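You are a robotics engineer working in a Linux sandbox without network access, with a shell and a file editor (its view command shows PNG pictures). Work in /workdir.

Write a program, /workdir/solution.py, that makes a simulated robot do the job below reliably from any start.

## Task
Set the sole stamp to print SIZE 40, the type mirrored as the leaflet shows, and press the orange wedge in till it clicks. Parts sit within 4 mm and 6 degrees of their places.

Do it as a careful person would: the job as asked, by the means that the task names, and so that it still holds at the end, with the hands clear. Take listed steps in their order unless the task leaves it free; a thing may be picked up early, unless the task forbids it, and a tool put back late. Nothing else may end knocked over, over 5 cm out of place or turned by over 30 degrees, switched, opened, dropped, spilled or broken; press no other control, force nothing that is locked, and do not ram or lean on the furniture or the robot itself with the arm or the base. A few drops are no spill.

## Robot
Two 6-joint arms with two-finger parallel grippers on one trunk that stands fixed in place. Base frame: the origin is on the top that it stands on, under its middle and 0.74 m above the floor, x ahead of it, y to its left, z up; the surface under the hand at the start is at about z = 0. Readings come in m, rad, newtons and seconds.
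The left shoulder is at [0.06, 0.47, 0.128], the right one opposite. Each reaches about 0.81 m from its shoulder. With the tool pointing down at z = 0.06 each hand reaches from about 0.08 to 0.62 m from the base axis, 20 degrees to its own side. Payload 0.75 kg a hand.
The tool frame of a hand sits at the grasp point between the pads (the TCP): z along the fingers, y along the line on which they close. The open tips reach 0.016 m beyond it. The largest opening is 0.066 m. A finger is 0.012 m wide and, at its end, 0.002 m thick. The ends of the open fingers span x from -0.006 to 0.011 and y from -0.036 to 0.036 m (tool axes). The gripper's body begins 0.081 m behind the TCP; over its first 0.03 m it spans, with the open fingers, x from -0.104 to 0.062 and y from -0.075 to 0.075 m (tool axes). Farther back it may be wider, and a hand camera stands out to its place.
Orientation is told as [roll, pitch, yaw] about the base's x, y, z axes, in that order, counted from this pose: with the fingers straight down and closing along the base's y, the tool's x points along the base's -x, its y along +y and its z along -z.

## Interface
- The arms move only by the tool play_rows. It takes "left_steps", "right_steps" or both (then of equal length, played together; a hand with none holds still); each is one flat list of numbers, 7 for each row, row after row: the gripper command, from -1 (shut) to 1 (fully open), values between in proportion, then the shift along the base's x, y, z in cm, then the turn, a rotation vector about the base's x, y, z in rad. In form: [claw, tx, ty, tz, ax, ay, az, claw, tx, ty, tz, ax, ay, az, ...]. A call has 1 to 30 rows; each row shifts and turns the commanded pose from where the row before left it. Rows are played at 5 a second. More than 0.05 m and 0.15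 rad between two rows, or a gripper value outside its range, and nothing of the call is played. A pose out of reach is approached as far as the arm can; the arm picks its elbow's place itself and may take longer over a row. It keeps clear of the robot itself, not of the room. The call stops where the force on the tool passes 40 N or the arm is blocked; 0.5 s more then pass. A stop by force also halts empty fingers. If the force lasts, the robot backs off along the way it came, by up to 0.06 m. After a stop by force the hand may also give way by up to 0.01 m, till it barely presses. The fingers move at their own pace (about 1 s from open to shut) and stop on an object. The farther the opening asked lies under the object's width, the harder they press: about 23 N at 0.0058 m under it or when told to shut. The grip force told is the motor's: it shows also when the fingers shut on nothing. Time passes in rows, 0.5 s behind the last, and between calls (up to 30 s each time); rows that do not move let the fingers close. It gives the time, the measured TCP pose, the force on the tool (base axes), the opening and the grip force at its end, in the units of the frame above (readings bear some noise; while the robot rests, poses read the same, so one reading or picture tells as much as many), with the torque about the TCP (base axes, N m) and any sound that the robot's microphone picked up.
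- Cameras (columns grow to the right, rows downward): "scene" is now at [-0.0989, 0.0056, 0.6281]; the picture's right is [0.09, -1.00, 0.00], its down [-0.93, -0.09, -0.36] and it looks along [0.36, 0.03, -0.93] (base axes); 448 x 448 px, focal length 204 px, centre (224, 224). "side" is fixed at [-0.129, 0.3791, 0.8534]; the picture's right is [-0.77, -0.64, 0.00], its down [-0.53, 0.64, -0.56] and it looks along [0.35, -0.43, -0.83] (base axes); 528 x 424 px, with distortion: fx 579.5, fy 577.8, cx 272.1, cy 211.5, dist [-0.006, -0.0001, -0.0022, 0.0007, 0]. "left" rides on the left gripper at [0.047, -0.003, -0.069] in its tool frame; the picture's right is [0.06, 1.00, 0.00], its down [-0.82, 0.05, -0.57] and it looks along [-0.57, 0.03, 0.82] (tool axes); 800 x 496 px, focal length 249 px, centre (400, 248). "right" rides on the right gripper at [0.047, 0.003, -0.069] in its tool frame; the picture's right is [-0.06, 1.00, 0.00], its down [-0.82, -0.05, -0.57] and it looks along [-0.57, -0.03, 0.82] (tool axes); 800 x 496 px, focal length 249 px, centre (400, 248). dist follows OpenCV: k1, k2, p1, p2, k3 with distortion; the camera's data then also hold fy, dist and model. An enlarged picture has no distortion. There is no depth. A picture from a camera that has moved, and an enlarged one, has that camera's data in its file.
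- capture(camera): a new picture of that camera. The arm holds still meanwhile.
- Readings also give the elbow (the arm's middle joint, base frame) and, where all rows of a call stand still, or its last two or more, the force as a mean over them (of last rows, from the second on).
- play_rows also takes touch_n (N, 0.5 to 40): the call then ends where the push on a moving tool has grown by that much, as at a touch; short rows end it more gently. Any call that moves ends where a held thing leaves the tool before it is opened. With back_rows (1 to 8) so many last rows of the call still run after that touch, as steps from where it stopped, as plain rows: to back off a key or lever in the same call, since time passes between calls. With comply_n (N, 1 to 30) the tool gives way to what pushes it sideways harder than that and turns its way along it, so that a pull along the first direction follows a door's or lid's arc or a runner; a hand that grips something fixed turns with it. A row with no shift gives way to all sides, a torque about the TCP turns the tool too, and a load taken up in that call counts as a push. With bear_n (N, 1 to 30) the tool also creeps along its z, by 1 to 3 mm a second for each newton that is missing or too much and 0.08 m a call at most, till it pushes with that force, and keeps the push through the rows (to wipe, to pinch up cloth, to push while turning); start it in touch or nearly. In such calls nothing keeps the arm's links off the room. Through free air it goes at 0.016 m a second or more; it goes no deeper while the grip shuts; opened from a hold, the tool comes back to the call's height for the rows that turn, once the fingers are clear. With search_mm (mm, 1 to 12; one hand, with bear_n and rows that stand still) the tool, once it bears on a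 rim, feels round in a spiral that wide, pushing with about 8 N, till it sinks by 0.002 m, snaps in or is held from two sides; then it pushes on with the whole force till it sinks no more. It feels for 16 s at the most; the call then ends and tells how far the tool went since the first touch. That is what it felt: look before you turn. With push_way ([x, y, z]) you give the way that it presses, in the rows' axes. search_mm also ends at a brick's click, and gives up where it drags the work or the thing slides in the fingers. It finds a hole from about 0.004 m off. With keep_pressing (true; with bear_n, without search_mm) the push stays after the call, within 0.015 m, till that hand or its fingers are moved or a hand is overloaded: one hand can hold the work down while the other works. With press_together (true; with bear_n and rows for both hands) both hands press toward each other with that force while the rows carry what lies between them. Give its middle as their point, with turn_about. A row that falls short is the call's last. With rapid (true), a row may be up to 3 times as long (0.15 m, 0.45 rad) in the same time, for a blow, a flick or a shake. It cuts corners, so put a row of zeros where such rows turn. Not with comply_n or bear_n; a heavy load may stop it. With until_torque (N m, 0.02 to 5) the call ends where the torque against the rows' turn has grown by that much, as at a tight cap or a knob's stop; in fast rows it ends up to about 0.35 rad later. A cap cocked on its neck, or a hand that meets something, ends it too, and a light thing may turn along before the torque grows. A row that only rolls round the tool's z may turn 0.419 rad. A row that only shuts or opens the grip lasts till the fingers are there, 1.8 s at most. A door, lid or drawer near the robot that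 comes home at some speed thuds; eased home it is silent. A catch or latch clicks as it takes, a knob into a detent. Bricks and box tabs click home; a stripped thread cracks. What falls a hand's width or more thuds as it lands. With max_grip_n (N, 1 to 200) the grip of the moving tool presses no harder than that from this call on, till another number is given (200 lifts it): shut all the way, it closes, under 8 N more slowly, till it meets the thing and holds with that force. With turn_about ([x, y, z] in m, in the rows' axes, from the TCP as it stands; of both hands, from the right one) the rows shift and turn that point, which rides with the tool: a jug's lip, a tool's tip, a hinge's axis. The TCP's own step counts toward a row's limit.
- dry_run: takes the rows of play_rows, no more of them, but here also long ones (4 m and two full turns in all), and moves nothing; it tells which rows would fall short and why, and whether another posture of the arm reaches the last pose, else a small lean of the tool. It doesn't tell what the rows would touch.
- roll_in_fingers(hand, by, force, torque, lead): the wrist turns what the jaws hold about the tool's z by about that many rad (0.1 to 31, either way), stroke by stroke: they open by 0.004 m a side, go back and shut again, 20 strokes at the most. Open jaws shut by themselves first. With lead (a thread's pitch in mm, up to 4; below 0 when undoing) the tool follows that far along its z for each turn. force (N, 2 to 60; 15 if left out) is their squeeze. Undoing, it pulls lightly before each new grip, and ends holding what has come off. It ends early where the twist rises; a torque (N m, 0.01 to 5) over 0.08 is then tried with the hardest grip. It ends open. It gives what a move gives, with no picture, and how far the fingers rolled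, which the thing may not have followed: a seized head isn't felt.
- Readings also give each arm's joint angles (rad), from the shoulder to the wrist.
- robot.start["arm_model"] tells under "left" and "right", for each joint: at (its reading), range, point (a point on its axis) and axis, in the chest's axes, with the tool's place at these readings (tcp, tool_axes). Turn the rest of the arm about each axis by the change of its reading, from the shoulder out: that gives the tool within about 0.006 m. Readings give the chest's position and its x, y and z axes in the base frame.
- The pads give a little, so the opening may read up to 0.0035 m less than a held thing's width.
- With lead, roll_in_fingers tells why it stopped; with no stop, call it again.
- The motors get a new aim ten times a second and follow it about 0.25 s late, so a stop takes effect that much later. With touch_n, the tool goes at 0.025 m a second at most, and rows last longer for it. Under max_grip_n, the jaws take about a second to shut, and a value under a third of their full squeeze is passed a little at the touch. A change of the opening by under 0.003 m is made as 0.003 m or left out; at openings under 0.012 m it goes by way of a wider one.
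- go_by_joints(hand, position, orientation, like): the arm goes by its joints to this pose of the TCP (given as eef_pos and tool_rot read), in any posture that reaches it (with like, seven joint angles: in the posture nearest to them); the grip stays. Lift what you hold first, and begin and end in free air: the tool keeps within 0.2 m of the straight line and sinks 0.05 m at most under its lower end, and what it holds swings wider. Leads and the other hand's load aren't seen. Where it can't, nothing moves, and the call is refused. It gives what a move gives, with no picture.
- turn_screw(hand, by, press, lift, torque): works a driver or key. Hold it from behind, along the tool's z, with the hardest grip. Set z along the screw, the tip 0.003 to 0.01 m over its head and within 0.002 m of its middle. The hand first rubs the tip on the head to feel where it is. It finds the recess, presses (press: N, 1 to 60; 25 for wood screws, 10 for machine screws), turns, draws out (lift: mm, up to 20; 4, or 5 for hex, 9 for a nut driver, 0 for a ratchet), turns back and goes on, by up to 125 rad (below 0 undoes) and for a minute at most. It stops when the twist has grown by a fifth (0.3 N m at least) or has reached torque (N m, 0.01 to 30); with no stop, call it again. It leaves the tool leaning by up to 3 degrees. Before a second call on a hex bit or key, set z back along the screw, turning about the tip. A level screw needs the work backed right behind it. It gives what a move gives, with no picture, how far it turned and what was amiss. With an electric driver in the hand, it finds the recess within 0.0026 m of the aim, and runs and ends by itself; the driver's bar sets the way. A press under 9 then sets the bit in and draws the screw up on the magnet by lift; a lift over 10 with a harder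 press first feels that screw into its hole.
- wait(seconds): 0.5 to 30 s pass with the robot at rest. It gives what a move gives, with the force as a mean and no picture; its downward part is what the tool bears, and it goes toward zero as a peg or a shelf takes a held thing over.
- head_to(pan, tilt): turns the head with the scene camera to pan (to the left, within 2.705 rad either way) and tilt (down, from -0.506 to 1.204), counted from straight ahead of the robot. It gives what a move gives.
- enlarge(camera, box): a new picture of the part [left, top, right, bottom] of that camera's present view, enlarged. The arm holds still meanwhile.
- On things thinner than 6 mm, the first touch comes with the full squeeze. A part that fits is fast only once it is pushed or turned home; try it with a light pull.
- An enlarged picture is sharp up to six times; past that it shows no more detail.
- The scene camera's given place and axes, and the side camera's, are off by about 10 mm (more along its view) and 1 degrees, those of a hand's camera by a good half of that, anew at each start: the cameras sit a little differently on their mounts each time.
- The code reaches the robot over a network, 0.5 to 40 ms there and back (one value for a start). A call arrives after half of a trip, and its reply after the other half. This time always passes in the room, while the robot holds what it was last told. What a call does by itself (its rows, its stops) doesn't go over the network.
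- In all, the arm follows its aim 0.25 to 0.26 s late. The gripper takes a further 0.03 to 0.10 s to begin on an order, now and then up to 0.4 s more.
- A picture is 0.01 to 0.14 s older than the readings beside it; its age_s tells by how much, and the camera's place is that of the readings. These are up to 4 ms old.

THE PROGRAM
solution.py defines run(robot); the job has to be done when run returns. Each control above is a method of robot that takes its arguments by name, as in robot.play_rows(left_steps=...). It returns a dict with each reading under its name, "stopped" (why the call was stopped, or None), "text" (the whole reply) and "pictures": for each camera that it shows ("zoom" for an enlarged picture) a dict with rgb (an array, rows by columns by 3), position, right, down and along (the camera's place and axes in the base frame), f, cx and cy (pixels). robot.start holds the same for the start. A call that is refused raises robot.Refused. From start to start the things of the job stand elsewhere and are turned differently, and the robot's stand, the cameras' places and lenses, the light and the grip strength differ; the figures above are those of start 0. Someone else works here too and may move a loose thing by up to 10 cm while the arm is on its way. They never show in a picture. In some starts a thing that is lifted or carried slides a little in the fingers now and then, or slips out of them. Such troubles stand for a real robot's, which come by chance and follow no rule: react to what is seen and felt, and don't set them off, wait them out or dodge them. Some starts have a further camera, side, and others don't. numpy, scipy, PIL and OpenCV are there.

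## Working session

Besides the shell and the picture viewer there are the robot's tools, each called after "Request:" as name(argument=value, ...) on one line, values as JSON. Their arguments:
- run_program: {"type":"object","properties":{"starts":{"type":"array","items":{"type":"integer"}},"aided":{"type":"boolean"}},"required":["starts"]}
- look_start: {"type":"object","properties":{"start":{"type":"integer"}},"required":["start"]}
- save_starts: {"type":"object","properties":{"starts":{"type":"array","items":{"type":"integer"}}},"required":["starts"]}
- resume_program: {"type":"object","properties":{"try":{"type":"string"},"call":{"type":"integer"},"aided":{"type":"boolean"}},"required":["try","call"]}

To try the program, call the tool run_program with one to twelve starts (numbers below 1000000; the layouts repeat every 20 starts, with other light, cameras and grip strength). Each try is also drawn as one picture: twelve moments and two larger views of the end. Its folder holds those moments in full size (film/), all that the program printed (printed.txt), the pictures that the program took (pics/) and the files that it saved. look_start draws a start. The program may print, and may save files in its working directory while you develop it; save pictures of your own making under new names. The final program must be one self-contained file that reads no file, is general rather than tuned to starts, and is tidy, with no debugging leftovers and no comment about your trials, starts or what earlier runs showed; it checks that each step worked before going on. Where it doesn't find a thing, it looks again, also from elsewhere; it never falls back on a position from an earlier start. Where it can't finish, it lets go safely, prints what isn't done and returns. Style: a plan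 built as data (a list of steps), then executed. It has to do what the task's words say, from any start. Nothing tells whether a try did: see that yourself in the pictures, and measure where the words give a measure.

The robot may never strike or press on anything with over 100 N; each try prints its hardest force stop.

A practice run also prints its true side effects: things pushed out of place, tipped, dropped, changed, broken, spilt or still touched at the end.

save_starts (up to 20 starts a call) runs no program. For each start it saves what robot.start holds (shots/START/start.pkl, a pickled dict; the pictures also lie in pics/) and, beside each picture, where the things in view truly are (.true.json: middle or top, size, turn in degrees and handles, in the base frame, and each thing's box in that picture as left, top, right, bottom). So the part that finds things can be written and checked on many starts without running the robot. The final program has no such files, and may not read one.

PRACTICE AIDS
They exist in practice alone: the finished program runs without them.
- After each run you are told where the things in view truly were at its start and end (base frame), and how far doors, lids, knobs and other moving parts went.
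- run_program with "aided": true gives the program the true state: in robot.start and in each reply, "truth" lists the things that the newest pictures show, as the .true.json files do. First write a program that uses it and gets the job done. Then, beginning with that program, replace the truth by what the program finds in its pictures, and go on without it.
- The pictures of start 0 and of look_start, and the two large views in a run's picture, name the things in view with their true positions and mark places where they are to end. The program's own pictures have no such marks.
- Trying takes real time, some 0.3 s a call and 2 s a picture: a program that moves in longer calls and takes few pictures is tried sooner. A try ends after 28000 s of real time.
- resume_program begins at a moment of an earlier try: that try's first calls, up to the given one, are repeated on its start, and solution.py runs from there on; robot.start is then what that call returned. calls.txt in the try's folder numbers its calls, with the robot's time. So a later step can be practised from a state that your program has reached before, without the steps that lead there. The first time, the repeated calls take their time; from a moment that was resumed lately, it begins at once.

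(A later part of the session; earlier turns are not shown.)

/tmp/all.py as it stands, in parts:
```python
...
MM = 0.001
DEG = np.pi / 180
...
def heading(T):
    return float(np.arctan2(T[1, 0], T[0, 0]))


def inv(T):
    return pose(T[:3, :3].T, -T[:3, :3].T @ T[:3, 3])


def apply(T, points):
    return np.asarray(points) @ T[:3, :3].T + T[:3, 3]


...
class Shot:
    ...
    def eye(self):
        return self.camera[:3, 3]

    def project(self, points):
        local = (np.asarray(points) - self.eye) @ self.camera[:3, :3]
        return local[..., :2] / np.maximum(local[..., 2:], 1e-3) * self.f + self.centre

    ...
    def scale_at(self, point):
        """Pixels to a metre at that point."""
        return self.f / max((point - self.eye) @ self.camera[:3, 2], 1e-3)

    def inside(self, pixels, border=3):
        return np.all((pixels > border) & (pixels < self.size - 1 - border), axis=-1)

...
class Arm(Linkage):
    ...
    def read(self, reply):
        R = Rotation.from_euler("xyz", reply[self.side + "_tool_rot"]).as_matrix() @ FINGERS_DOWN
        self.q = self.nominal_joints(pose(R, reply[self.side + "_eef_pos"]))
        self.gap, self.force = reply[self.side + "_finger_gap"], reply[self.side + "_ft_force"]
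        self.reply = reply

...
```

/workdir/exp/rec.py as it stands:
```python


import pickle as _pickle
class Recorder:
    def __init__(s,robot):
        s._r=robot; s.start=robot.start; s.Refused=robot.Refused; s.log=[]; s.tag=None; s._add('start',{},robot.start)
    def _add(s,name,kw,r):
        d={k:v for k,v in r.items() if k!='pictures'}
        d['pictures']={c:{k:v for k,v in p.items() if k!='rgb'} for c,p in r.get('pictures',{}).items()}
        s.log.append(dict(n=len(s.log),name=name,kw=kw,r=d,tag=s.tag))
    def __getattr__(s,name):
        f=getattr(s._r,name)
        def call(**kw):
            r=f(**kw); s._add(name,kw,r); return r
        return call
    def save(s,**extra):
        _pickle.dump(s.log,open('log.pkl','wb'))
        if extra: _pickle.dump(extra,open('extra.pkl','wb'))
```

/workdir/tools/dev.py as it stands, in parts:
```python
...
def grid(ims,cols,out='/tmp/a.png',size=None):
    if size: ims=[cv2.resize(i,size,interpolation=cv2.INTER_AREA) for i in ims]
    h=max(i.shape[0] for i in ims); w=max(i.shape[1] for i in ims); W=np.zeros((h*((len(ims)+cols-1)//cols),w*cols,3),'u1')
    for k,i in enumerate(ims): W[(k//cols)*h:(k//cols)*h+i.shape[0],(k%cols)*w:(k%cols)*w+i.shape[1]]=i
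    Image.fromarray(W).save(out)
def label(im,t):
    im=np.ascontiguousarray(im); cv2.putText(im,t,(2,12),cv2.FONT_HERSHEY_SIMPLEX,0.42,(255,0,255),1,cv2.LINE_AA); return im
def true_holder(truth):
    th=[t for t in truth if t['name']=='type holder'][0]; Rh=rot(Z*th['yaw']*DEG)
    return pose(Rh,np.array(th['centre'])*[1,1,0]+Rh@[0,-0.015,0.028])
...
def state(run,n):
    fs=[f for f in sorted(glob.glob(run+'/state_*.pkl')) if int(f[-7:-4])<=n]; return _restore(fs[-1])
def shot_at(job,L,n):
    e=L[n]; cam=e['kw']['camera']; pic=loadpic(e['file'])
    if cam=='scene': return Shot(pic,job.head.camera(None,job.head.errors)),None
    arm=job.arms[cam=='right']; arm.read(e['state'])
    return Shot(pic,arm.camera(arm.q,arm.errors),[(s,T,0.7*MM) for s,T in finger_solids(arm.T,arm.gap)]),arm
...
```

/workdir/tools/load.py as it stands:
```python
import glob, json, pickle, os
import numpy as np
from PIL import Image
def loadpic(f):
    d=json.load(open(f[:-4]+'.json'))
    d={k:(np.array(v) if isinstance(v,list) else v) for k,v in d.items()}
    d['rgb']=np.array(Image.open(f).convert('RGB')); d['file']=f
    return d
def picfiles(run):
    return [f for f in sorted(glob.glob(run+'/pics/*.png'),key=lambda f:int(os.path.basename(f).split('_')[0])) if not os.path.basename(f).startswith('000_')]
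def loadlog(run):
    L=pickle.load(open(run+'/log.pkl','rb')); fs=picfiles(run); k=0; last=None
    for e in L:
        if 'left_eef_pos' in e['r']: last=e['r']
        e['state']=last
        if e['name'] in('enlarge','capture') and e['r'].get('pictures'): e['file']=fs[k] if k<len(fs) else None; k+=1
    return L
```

Request:
run_program(starts=[76,2,5,10,14,19], aided=true)

```text
start 76: the program ran to its end; ended at 1111 s after 304 calls; force stops 0; side effects: none; picture: runs/026_start76/film.png
truly, at the start (base frame, m): type holder middle [0.179, 0.055, 0.014], turned -162.0 degrees; letter z type middle [0.222, -0.085, 0.021], turned -9.0 degrees; letter s type middle [0.194, -0.217, 0.021], turned -18.0 degrees; letter e type middle [0.112, -0.063, 0.007], turned 75.0 degrees; letter i type middle [0.24, -0.211, 0.021], turned 73.0 degrees; figure four type middle [0.218, 0.385, 0.013], turned -176.0 degrees; figure nought type middle [0.13, 0.248, 0.021], turned -15.0 degrees; type spacer middle [0.102, 0.326, 0.02], turned -112.0 degrees; lock wedge middle [0.285, 0.174, 0.011], turned -6.0 degrees; stamp leaflet middle [0.453, 0.116, 0.133], turned -87.0 degrees; letter r type middle [0.227, -0.17, 0.021], turned -90.0 degrees; letter board middle [0.185, -0.17, 0.004], turned -90.0 degrees; figure seven type middle [0.227, 0.27, 0.021], turned -90.0 degrees; letter l type middle [0.155, -0.17, 0.021], turned -90.0 degrees; figure board middle [0.185, 0.27, 0.004], turned -90.0 degrees; figure three type middle [0.155, 0.324, 0.021], turned -90.0 degrees
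truly, at the end (base frame, m): type holder middle [0.179, 0.055, 0.014], turned -162.0 degrees; letter z type middle [0.169, 0.067, 0.029], turned -162.0 degrees; letter s type middle [0.135, 0.056, 0.029], turned 17.0 degrees; letter e type middle [0.183, 0.073, 0.029], turned -162.0 degrees; letter i type middle [0.156, 0.063, 0.029], turned 18.0 degrees; figure four type middle [0.209, 0.081, 0.029], turned -162.0 degrees; figure nought type middle [0.225, 0.086, 0.029], turned -162.0 degrees; type spacer middle [0.195, 0.076, 0.028], turned -162.0 degrees; lock wedge middle [0.285, 0.174, 0.011], turned -6.0 degrees; figure three type middle [0.155, 0.324, 0.021], turned -90.0 degrees; figure seven type middle [0.227, 0.27, 0.021], turned -90.0 degrees; figure board middle [0.185, 0.27, 0.004], turned -90.0 degrees; letter r type middle [0.227, -0.171, 0.021], turned -90.0 degrees; letter l type middle [0.155, -0.171, 0.021], turned -90.0 degrees; letter board middle [0.185, -0.171, 0.004], turned -90.0 degrees; stamp leaflet middle [0.453, 0.116, 0.133], turned -87.0 degrees
Trouble: dropped 0
Trouble: dropped Z
Trouble: dropped I
Trouble: dropped S
Trouble: no way to grip the S
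Trouble: no way to grip the S
Trouble: no way to grip the S
Trouble: no way to grip the S
Trouble: no way to grip the S
Trouble: no way to grip the S
Trouble: no way to grip the S
Trouble: no way to grip the S
Trouble: no way to grip the S
Trouble: no way to grip the S
Trouble: no way to grip the S
Traceback (most recent call last):
  File "solution.py", line 2359, in run
    try: _run(robot)
         ~~~~^^^^^^^
  File "solution.py", line 2239, in run
    if not attempt(job, step.act):
           ~~~~~~~^^^^^^^^^^^^^^^
  File "solution.py", line 2355, in attempt
    if _NT[0]>=_LIMIT[0]: raise RuntimeError('too many troubles')
                          ^^^^^^^^^^^^^^^^^^^^^^^^^^^^^^^^^^^^^^^
RuntimeError: too many troubles

cpu 1653

start 2: the program ran to its end; ended at 1087 s after 404 calls; force stops 0; side effects: none; picture: runs/026_start2/film.png
truly, at the start (base frame, m): type holder middle [0.184, 0.0, 0.014], turned 90.0 degrees; letter z type middle [0.134, -0.285, 0.009], turned -68.0 degrees; letter s type middle [0.169, -0.227, 0.021], turned 0.0 degrees; letter e type middle [0.228, -0.278, 0.021], turned -115.0 degrees; letter i type middle [0.225, -0.149, 0.021], turned -71.0 degrees; figure four type middle [0.247, 0.309, 0.021], turned -116.0 degrees; figure nought type middle [0.298, 0.251, 0.021], turned 38.0 degrees; type spacer middle [0.16, 0.263, 0.02], turned 131.0 degrees; lock wedge middle [0.173, 0.131, 0.016], turned -94.0 degrees; stamp leaflet middle [0.465, 0.102, 0.133], turned -87.0 degrees; figure seven type middle [0.277, 0.22, 0.021], turned -90.0 degrees; letter r type middle [0.277, -0.22, 0.021], turned -90.0 degrees; figure board middle [0.235, 0.22, 0.004], turned -90.0 degrees; letter l type middle [0.205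, -0.22, 0.021], turned -90.0 degrees; letter board middle [0.235, -0.22, 0.004], turned -90.0 degrees; figure three type middle [0.205, 0.274, 0.021], turned -90.0 degrees
truly, at the end (base frame, m): type holder middle [0.184, 0.0, 0.014], turned 90.0 degrees; letter z type middle [0.199, 0.006, 0.029], turned -90.0 degrees; letter s type middle [0.199, 0.033, 0.029], turned 90.0 degrees; letter e type middle [0.199, -0.01, 0.029], turned 90.0 degrees; letter i type middle [0.199, 0.02, 0.029], turned -90.0 degrees; figure four type middle [0.199, -0.036, 0.029], turned 90.0 degrees; figure nought type middle [0.199, -0.053, 0.029], turned 90.0 degrees; type spacer middle [0.199, -0.022, 0.028], turned -90.0 degrees; lock wedge middle [0.199, 0.052, 0.033], turned -90.0 degrees; figure three type middle [0.205, 0.274, 0.021], turned -90.0 degrees; letter l type middle [0.205, -0.22, 0.021], turned -90.0 degrees; figure seven type middle [0.277, 0.22, 0.021], turned -90.0 degrees; letter r type middle [0.277, -0.22, 0.021], turned -90.0 degrees; figure board middle [0.235, 0.22, 0.004], turned -90.0 degrees; letter board middle [0.235, -0.22, 0.004], turned -90.0 degrees; folded blue t-shirt middle [0.204, 0.788, 0.037], turned -89.0 degrees
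Trouble: dropped 4
Trouble: dropped spacer
Trouble: dropped wedge
Trouble: the row is not as it should be
Done: the type is set and the wedge has clicked in.
cpu 203

start 5: the program ran to its end; ended at 4624 s after 1421 calls; force stops 0; side effects: none; picture: runs/026_start5/film.png
truly, at the start (base frame, m): type holder middle [0.237, 0.006, 0.014], turned 151.0 degrees; letter z type middle [0.228, -0.187, 0.021], turned -95.0 degrees; letter s type middle [0.279, -0.297, 0.021], turned 172.0 degrees; letter e type middle [0.319, -0.201, 0.021], turned 80.0 degrees; letter i type middle [0.159, -0.18, 0.021], turned 123.0 degrees; figure four type middle [0.262, 0.348, 0.013], turned 169.0 degrees; figure nought type middle [0.307, 0.277, 0.021], turned -51.0 degrees; type spacer middle [0.171, 0.334, 0.005], turned 124.0 degrees; lock wedge middle [0.151, 0.217, 0.016], turned -152.0 degrees; stamp leaflet middle [0.476, 0.106, 0.133], turned -85.0 degrees; figure seven type middle [0.277, 0.22, 0.021], turned -90.0 degrees; figure board middle [0.235, 0.22, 0.004], turned -90.0 degrees; letter r type middle [0.277, -0.22, 0.021], turned -90.0 degrees; figure three type middle [0.205, 0.274, 0.021], turned -90.0 degrees; letter l type middle [0.205, -0.22, 0.021], turned -90.0 degrees; letter board middle [0.235, -0.22, 0.004], turned -90.0 degrees
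truly, at the end (base frame, m): type holder middle [0.237, 0.006, 0.014], turned 151.0 degrees; letter z type middle [0.228, -0.187, 0.021], turned -95.0 degrees; letter s type middle [0.279, -0.297, 0.021], turned 172.0 degrees; letter e type middle [0.319, -0.201, 0.021], turned 80.0 degrees; letter i type middle [0.159, -0.18, 0.021], turned 123.0 degrees; figure four type middle [0.275, 0.002, 0.029], turned 151.0 degrees; figure nought type middle [0.29, -0.007, 0.029], turned -29.0 degrees; type spacer middle [0.256, 0.013, 0.028], turned 151.0 degrees; lock wedge middle [0.151, 0.217, 0.016], turned -152.0 degrees; figure three type middle [0.205, 0.274, 0.021], turned -90.0 degrees; figure seven type middle [0.277, 0.22, 0.021], turned -90.0 degrees; figure board middle [0.235, 0.22, 0.004], turned -90.0 degrees; letter l type middle [0.205, -0.22, 0.021], turned -90.0 degrees; letter board middle [0.235, -0.22, 0.004], turned -90.0 degrees; letter r type middle [0.277, -0.22, 0.021], turned -90.0 degrees; folded blue t-shirt middle [0.205, 0.788, 0.037], turned -89.0 degrees
Trouble: dropped 0
Trouble: dropped spacer
Trouble: the spacer is nowhere to be seen
Trouble: the spacer is nowhere to be seen
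Trouble: the spacer is nowhere to be seen
Trouble: the spacer is nowhere to be seen
Trouble: the spacer is not where it was
Trouble: the spacer is nowhere to be seen
Trouble: the spacer is nowhere to be seen
Trouble: the spacer is nowhere to be seen
Trouble: the spacer is nowhere to be seen
Trouble: the spacer is not where it was
Trouble: the spacer is nowhere to be seen
Trouble: the spacer is nowhere to be seen
Trouble: the spacer is nowhere to be seen
Traceback (most recent call last):
  File "solution.py", line 2359, in run
    try: _run(robot)
         ~~~~^^^^^^^
  File "solution.py", line 2239, in run
    if not attempt(job, step.act):
           ~~~~~~~^^^^^^^^^^^^^^^
  File "solution.py", line 2355, in attempt
    if _NT[0]>=_LIMIT[0]: raise RuntimeError('too many troubles')
                          ^^^^^^^^^^^^^^^^^^^^^^^^^^^^^^^^^^^^^^^
RuntimeError: too many troubles

cpu 550

start 10: the program ran to its end; ended at 594 s after 147 calls; force stops 0; side effects: none; picture: runs/026_start10/film.png
truly, at the start (base frame, m): type holder middle [0.264, 0.0, 0.014], turned -83.0 degrees; letter z type middle [0.225, -0.337, 0.009], turned 43.0 degrees; letter s type middle [0.228, -0.262, 0.021], turned -108.0 degrees; letter e type middle [0.118, -0.197, 0.007], turned -7.0 degrees; letter i type middle [0.187, -0.098, 0.006], turned -83.0 degrees; figure four type middle [0.254, 0.346, 0.013], turned -133.0 degrees; figure nought type middle [0.306, 0.298, 0.021], turned 88.0 degrees; type spacer middle [0.263, 0.298, 0.02], turned 68.0 degrees; lock wedge middle [0.165, 0.135, 0.016], turned -38.0 degrees; figure seven type middle [0.277, 0.22, 0.021], turned -90.0 degrees; stamp leaflet middle [0.469, -0.017, 0.133], turned -88.0 degrees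; letter r type middle [0.277, -0.22, 0.021], turned -90.0 degrees; figure board middle [0.235, 0.22, 0.004], turned -90.0 degrees; letter l type middle [0.205, -0.22, 0.021], turned -90.0 degrees; letter board middle [0.235, -0.22, 0.004], turned -90.0 degrees; figure three type middle [0.205, 0.274, 0.021], turned -90.0 degrees
truly, at the end (base frame, m): type holder middle [0.264, 0.0, 0.014], turned -83.0 degrees; letter z type middle [0.225, -0.337, 0.009], turned 43.0 degrees; letter s type middle [0.228, -0.262, 0.021], turned -108.0 degrees; letter e type middle [0.118, -0.197, 0.007], turned -7.0 degrees; letter i type middle [0.187, -0.098, 0.006], turned -83.0 degrees; figure four type middle [0.246, 0.023, 0.036], turned -61.0 degrees; figure nought type middle [0.242, 0.051, 0.029], turned -83.0 degrees; type spacer middle [0.263, 0.298, 0.02], turned 68.0 degrees; lock wedge middle [0.165, 0.135, 0.016], turned -45.0 degrees; letter r type middle [0.277, -0.22, 0.021], turned -90.0 degrees; letter l type middle [0.205, -0.22, 0.021], turned -90.0 degrees; letter board middle [0.235, -0.22, 0.004], turned -90.0 degrees; stamp leaflet middle [0.469, -0.017, 0.133], turned -88.0 degrees; figure seven type middle [0.277, 0.22, 0.021], turned -90.0 degrees; figure board middle [0.235, 0.22, 0.004], turned -90.0 degrees; figure three type middle [0.205, 0.274, 0.021], turned -90.0 degrees
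Trouble: dropped 0
Trouble: dropped 4
Trouble: the 4 is not where it was
Trouble: the 4 is not where it was
Trouble: the 4 is not where it was
Trouble: the 4 is not where it was
Trouble: the 4 is not where it was
Trouble: the 4 is not where it was
Trouble: the 4 is not where it was
Trouble: the 4 is not where it was
Trouble: the 4 is not where it was
Trouble: the 4 is not where it was
Trouble: the 4 is not where it was
Trouble: the 4 is not where it was
Trouble: the 4 is not where it was
Traceback (most recent call last):
  File "solution.py", line 2359, in run
    try: _run(robot)
         ~~~~^^^^^^^
  File "solution.py", line 2239, in run
    if not attempt(job, step.act):
           ~~~~~~~^^^^^^^^^^^^^^^
  File "solution.py", line 2355, in attempt
    if _NT[0]>=_LIMIT[0]: raise RuntimeError('too many troubles')
                          ^^^^^^^^^^^^^^^^^^^^^^^^^^^^^^^^^^^^^^^
RuntimeError: too many troubles

cpu 253

start 14: the program ran to its end; ended at 4140 s after 1220 calls; force stops 0; side effects: none; picture: runs/026_start14/film.png
truly, at the start (base frame, m): type holder middle [0.369, 0.01, 0.014], turned -97.0 degrees; letter z type middle [0.266, -0.243, 0.021], turned -30.0 degrees; letter s type middle [0.409, -0.162, 0.021], turned 77.0 degrees; letter e type middle [0.38, -0.105, 0.007], turned -119.0 degrees; letter i type middle [0.262, -0.171, 0.021], turned 105.0 degrees; figure four type middle [0.324, 0.337, 0.011], turned -179.0 degrees; figure nought type middle [0.414, 0.289, 0.021], turned -47.0 degrees; type spacer middle [0.294, 0.325, 0.005], turned 95.0 degrees; lock wedge middle [0.326, 0.138, 0.016], turned -72.0 degrees; letter r type middle [0.377, -0.22, 0.021], turned -90.0 degrees; letter l type middle [0.305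, -0.22, 0.021], turned -90.0 degrees; figure seven type middle [0.377, 0.22, 0.021], turned -90.0 degrees; figure board middle [0.335, 0.22, 0.004], turned -90.0 degrees; figure three type middle [0.305, 0.274, 0.021], turned -90.0 degrees; letter board middle [0.335, -0.22, 0.004], turned -90.0 degrees; stamp leaflet middle [0.597, 0.032, 0.133], turned -82.0 degrees
truly, at the end (base frame, m): type holder middle [0.369, 0.01, 0.014], turned -97.0 degrees; letter z type middle [0.354, 0.006, 0.029], turned 83.0 degrees; letter s type middle [0.409, -0.162, 0.021], turned 77.0 degrees; letter e type middle [0.356, 0.021, 0.029], turned -97.0 degrees; letter i type middle [0.334, -0.007, 0.041], turned -100.0 degrees; figure four type middle [0.358, 0.048, 0.029], turned -97.0 degrees; figure nought type middle [0.361, 0.065, 0.029], turned -97.0 degrees; type spacer middle [0.357, 0.033, 0.028], turned -97.0 degrees; lock wedge middle [0.326, 0.138, 0.016], turned -82.0 degrees; figure three type middle [0.305, 0.274, 0.021], turned -90.0 degrees; figure board middle [0.335, 0.22, 0.004], turned -90.0 degrees; figure seven type middle [0.377, 0.22, 0.021], turned -90.0 degrees; letter l type middle [0.305, -0.22, 0.021], turned -90.0 degrees; folded blue t-shirt middle [0.304, 0.788, 0.037], turned -89.0 degrees
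Trouble: dropped 0
Trouble: the 0 is not where it was
Trouble: the 0 is not where it was
Trouble: dropped I
Trouble: the I is nowhere to be seen
Trouble: the I is not where it was
Trouble: the I is not where it was
Trouble: the E is nowhere to be seen
Trouble: the E is not where it was
Trouble: the E is nowhere to be seen
Trouble: the E is nowhere to be seen
Trouble: the E is nowhere to be seen
Trouble: the E is nowhere to be seen
Trouble: the E is nowhere to be seen
Trouble: the E is nowhere to be seen
Traceback (most recent call last):
  File "solution.py", line 2359, in run
    try: _run(robot)
         ~~~~^^^^^^^
  File "solution.py", line 2239, in run
    if not attempt(job, step.act):
           ~~~~~~~^^^^^^^^^^^^^^^
  File "solution.py", line 2355, in attempt
    if _NT[0]>=_LIMIT[0]: raise RuntimeError('too many troubles')
                          ^^^^^^^^^^^^^^^^^^^^^^^^^^^^^^^^^^^^^^^
RuntimeError: too many troubles

cpu 849

start 19: the program ran to its end; ended at 838 s after 219 calls; force stops 0; side effects: none; picture: runs/026_start19/film.png
truly, at the start (base frame, m): type holder middle [0.306, 0.044, 0.014], turned 137.0 degrees; letter z type middle [0.211, -0.202, 0.021], turned -170.0 degrees; letter s type middle [0.263, -0.212, 0.021], turned -77.0 degrees; letter e type middle [0.369, -0.187, 0.021], turned -127.0 degrees; letter i type middle [0.325, -0.131, 0.021], turned 29.0 degrees; figure four type middle [0.313, 0.321, 0.021], turned 155.0 degrees; figure nought type middle [0.369, 0.261, 0.021], turned 122.0 degrees; type spacer middle [0.203, 0.273, 0.02], turned -28.0 degrees; lock wedge middle [0.293, 0.209, 0.016], turned -67.0 degrees; letter r type middle [0.327, -0.17, 0.021], turned -90.0 degrees; letter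 l type middle [0.255, -0.17, 0.021], turned -90.0 degrees; letter board middle [0.285, -0.17, 0.004], turned -90.0 degrees; figure seven type middle [0.327, 0.27, 0.021], turned -90.0 degrees; figure board middle [0.285, 0.27, 0.004], turned -90.0 degrees; figure three type middle [0.255, 0.324, 0.021], turned -90.0 degrees; stamp leaflet middle [0.559, 0.085, 0.133], turned -93.0 degrees
truly, at the end (base frame, m): type holder middle [0.306, 0.044, 0.014], turned 137.0 degrees; letter z type middle [0.211, -0.202, 0.021], turned -170.0 degrees; letter s type middle [0.263, -0.212, 0.021], turned -77.0 degrees; letter e type middle [0.321, 0.054, 0.029], turned -133.0 degrees; letter i type middle [0.325, -0.131, 0.021], turned 29.0 degrees; figure four type middle [0.343, 0.03, 0.029], turned 137.0 degrees; figure nought type middle [0.355, 0.019, 0.029], turned 137.0 degrees; type spacer middle [0.332, 0.04, 0.028], turned -43.0 degrees; lock wedge middle [0.293, 0.209, 0.016], turned -75.0 degrees; figure three type middle [0.255, 0.324, 0.021], turned -90.0 degrees; figure seven type middle [0.327, 0.27, 0.021], turned -90.0 degrees; figure board middle [0.285, 0.27, 0.004], turned -90.0 degrees; letter l type middle [0.255, -0.17, 0.021], turned -90.0 degrees; letter r type middle [0.327, -0.17, 0.021], turned -90.0 degrees; letter board middle [0.285, -0.17, 0.004], turned -90.0 degrees
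Trouble: dropped spacer
Trouble: dropped E
Trouble: the fingers met something on their way down to the E
Trouble: the fingers met something on their way down to the E
Trouble: the E is not where it was
Trouble: no way to grip the E
Trouble: no way to grip the E
Trouble: no way to grip the E
Trouble: no way to grip the E
Trouble: no way to grip the E
Trouble: no way to grip the E
Trouble: no way to grip the E
Trouble: no way to grip the E
Not done: set the E into the holder; set the Z into the holder; set the I into the holder; set the S into the holder; check the type; set the wedge into the holder; press the wedge in till it clicks; check the locked row
cpu 339
```

```bash
cd /workdir
cat > /tmp/t.py <<'E'
exec(open('/workdir/tools/dev.py').read())
ims=[]
for k,name in ((76,'letter s'),(5,'type spacer'),(10,'figure four'),(14,'letter i'),(19,'letter e')):
    R=f'runs/026_start{k}'; L=loadlog(R); H=true_holder([e for e in L if any(t['name']=='type holder' for t in e['r'].get('truth') or [])][-1]['r']['truth'])
    t=[t for e in L for t in e['r'].get('truth') or [] if t['name'].startswith(name)][-1]; print(k,name,apply(inv(H),t['centre'])/MM,t['yaw']-heading(H)/DEG,t['tilt'])
    job=state(R,9999); got={}
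    for n in range(len(L)-1,0,-1):
        e=L[n]
        if e['name']!='enlarge' or not e.get('file'): continue
        cam=e['kw']['camera']=='scene'
        if cam in got: continue
        sh,_=shot_at(job,L,n); p=np.array(t['centre']); px=sh.project(p); s=sh.scale_at(p)
        if sh.inside(px,40) and s>(1500 if cam else 2500):
            M=np.column_stack([np.eye(2)*4000/s,190-px*4000/s]); got[cam]=label(cv2.warpAffine(np.clip(sh.rgb,0,255).astype('u1'),M,(380,380),flags=cv2.INTER_CUBIC),f'{k} {n}')
        if len(got)==2: break
    ims.append([got.get(c,np.zeros((380,380,3),'u1')) for c in (True,False)])
grid([i[0] for i in ims]+[i[1] for i in ims],5)
E
python3 /tmp/t.py; for k in 76 5 10 14 19; do echo == $k; n=$(grep -n DROP runs/026_start$k/trace.txt | tail -1 | cut -d: -f1); tail -n +$n runs/026_start$k/trace.txt | grep -vE 'kept|holder moved|settled|LETGO|gap ' | head -11 | cut -c1-250; done
```

```text
76 letter s [41.54  0.45  1.  ] 179.0 0
5 type spacer [-13.22  -0.33   0.  ] 0.0 0
10 figure four [-25.02  -0.06   8.  ] 22.0 36
14 letter i [ 21.14 -17.67  13.  ] -3.0 30
19 letter e [-4.15 -2.54  1.  ] -270.0 47
== 76
[275] DROP S [-1.5  2.7  0. ]
[277] TROUBLE dropped S
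[282]   survey 3 [141.2  55.1  26.1] up[-1  0  0] lean0.0 hd-172.9 4:x-1=0.51 4:x+1=0.51 3:x-1=0.47 False ERR[ -13.8 -268.9    5.1] tilt 90/0
[282] inspect S
[285] examined 3 [156.2 321.8  21. ] up[0 0 1] lean0.0 hd-89.9 3:z+1=0.81 3:z+1=0.81 3:z+1=0.26 moved [  -4.6   -2.1    5.    -3.8 2220.6 2220.6] ERR[ 1.2 -2.2  0. ] tilt 0/0 
[285] inspect S
[287] examined 3 [156.  320.9  21. ] up[0 0 1] lean0.0 hd-90.1 3:z+1=0.84 3:z+1=0.84 3:z+1=0.28 moved [    3.5    -0.3    -0.8     2.6 -2217.8  2217.8] ERR[ 1.  -3.1  0. ] tilt 0/0 
[287] inspect S
[289] examined 4 [210.1  78.2  28.8] up[0 0 1] lean0.0 hd-161.6 4:z+1=0.90 S:z-1=-0.14 0:z-1=-0.18 moved [    0.5     0.2    -0.    991.9 -2980.     -0.5] ERR[ 1.1 -2.8 -0.2] tilt 0/0 inholder [ 0.2 -0.3  1. ] up[0 0 1] lean0.2 hd-0.1
[289] inspect S
[293] examined 3 [155.7 321.2  21. ] up[0 0 1] lean0.0 hd-90.1 3:z+1=0.77 3:z+1=0.76 4:x-1=0.29 moved [   1.5    0.2   -2.6   -7.7 2216.3 2216.3] ERR[ 0.7 -2.8  0. ] tilt 0/0 
== 5
[136] DROP spacer [-1.1  1.1  0. ]
[138] TROUBLE dropped spacer
[144] SEARCH spacer
[238] TROUBLE the spacer is nowhere to be seen
[242] SEARCH spacer
[336] TROUBLE the spacer is nowhere to be seen
[340] SEARCH spacer
[434] TROUBLE the spacer is nowhere to be seen
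[438] SEARCH spacer
[532] TROUBLE the spacer is nowhere to be seen
[536] SEARCH spacer
== 10
[70] DROP 4 [-17.2   3.6  -0. ]
[72] TROUBLE dropped 4
[76]   survey 4 [250.5  22.5  29.1] up[0 1 0] lean17.9 hd6.5 3:x+1=0.36 3:x-1=0.36 3:y+1=0.34 False ERR[ 4.5 -0.5 -6.9] tilt 92/36
[76] inspect 4
[78] TROUBLE the 4 is not where it was
[81]   survey 4 [251.5  22.4  28.7] up[-1  0  0] lean17.3 hd13.1 3:x-1=0.37 3:x+1=0.37 3:x+1=0.37 False ERR[ 5.5 -0.6 -7.3] tilt 89/36
[81] inspect 4
[83] TROUBLE the 4 is not where it was
[86]   survey 4 [250.2  22.5  28.6] up[-1  0  0] lean22.3 hd12.8 4:x-1=0.41 4:x+1=0.41 L:x+1=0.41 False ERR[ 4.2 -0.5 -7.4] tilt 93/36
[86] inspect 4
[89] TROUBLE the 4 is not where it was
== 14
[335] DROP I [-18.4   0.2   0. ]
[337] TROUBLE dropped I
[341]   survey S [ 412.5 -165.3   21. ] up[0 0 1] lean0.0 hd76.4 S:z+1=0.89 0:z+1=0.42 S:y+1=0.40 True ERR[ 3.5 -3.3  0. ] tilt 0/0
[341]   gone S
[341] SEARCH I
[433] TROUBLE the I is nowhere to be seen
[436] SEARCH I
[466] inspect I
[469] TROUBLE the I is not where it was
[472] SEARCH I
[505] inspect I
== 19
[150] DROP E [-0.9 -2.9 -0. ]
[152] TROUBLE dropped E
[157]   survey E [320.   51.1  29.8] up[1 0 0] lean35.6 hd-133.9 E:x+1=0.75 E:x-1=0.75 0:x+1=0.72 False ERR[-1.  -2.9  0.8] tilt 126/47
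[157] inspect E
[160] examined L [317.3  48.6  30.4] up[-1  0  0] lean21.0 hd57.4 L:x-1=0.48 E:x-1=0.36 7:x+1=0.21 moved [   -2.4    -4.      1.9 -1892.8 -1941.5 -1446.4] ERR[ 62.3 218.6   9.4] tilt 111/0 
[160] inspect E
[162] examined L [319.   52.3  28.8] up[-1  0  0] lean32.9 hd53.5 L:x-1=0.54 E:x-1=0.46 7:x+1=0.37 moved [   2.4    4.7   -2.7  161.7 -148.   -10. ] ERR[ 64.  222.3   7.8] tilt 123/0 
[162] PLAN E left down [368. 108.   7.] up[-1  0  0] lean0.0 hd57.4 pitch 33 tip [2.5 0.  8. ] open 36 cost 6.9
[164] examined E [319.3  52.1  29.9] up[-1  0  0] lean39.8 hd51.3 E:x-1=0.62 L:x-1=0.60 L:x+1=0.49 moved [   0.8    0.3    0.4   67.2 -102.5  -22.7] ERR[-1.7 -1.9  0.9] tilt 130/47 inholder [ 6.8 -4.5  2.1] up[-1  0  0] lean40.2 hd-84.9
[167]   contact glide miss [  1.2  -0.9  20.   -0.8 -28.    2.5] F [-4.4  5.4 18.8]
[167] TROUBLE the fingers met something on their way down to the E
```

View /tmp/a.png

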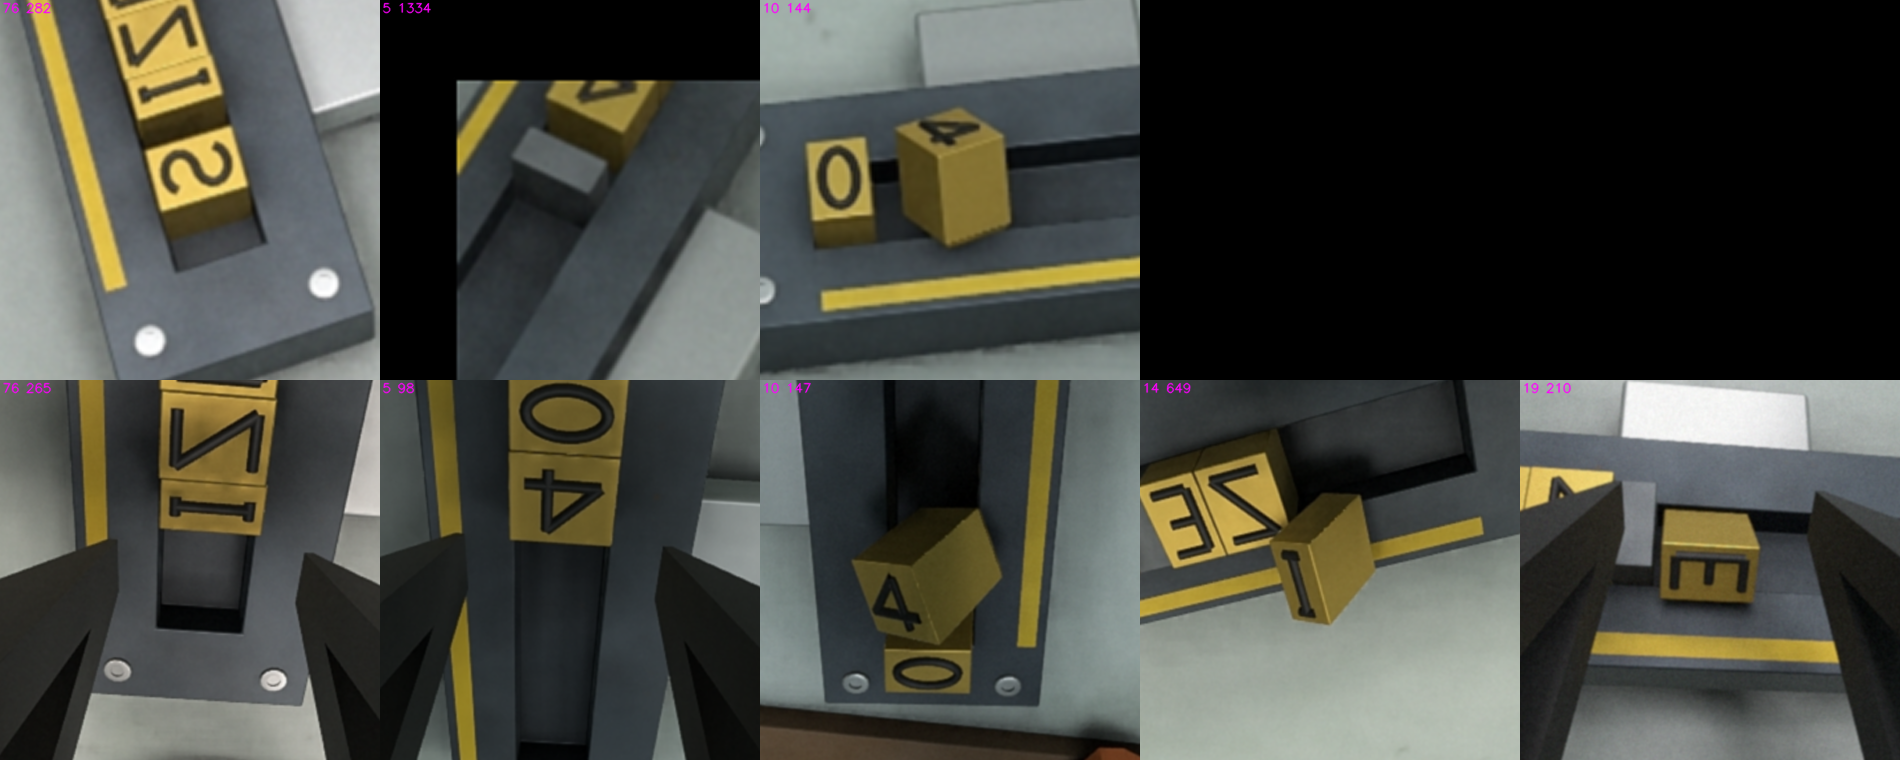

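```bash
cd /workdir && wc -l src/*.py && cat tools/build.sh && ls runs | tail -30
```

```text
   196 src/a_geometry.py
   197 src/b_models.py
   240 src/c_edges.py
   239 src/d_arm.py
    75 src/e_landmarks.py
   222 src/f_pieces.py
   215 src/g_world.py
   276 src/h_planner.py
   296 src/i_looking.py
   236 src/j_job.py
    55 src/k_plan.py
  2247 total
#!/bin/sh
cd /workdir; if [ -z "$1" ]; then cat src/*.py > solution.py; else cat src/*.py exp/rec.py exp/dbg.py exp/$1.py > solution.py; fi; python3 -c "import solution" && wc -l solution.py
024_start33
024_start35
024_start39
024_start41
024_start42
024_start46
024_start51
024_start55
024_start57
024_start59
024_start64
024_start70
025_start33
025_start51
025_start71
025_start72
025_start73
025_start74
025_start76
025_start78
025_start80
025_start83
025_start85
025_start87
026_start10
026_start14
026_start19
026_start2
026_start5
026_start76
```

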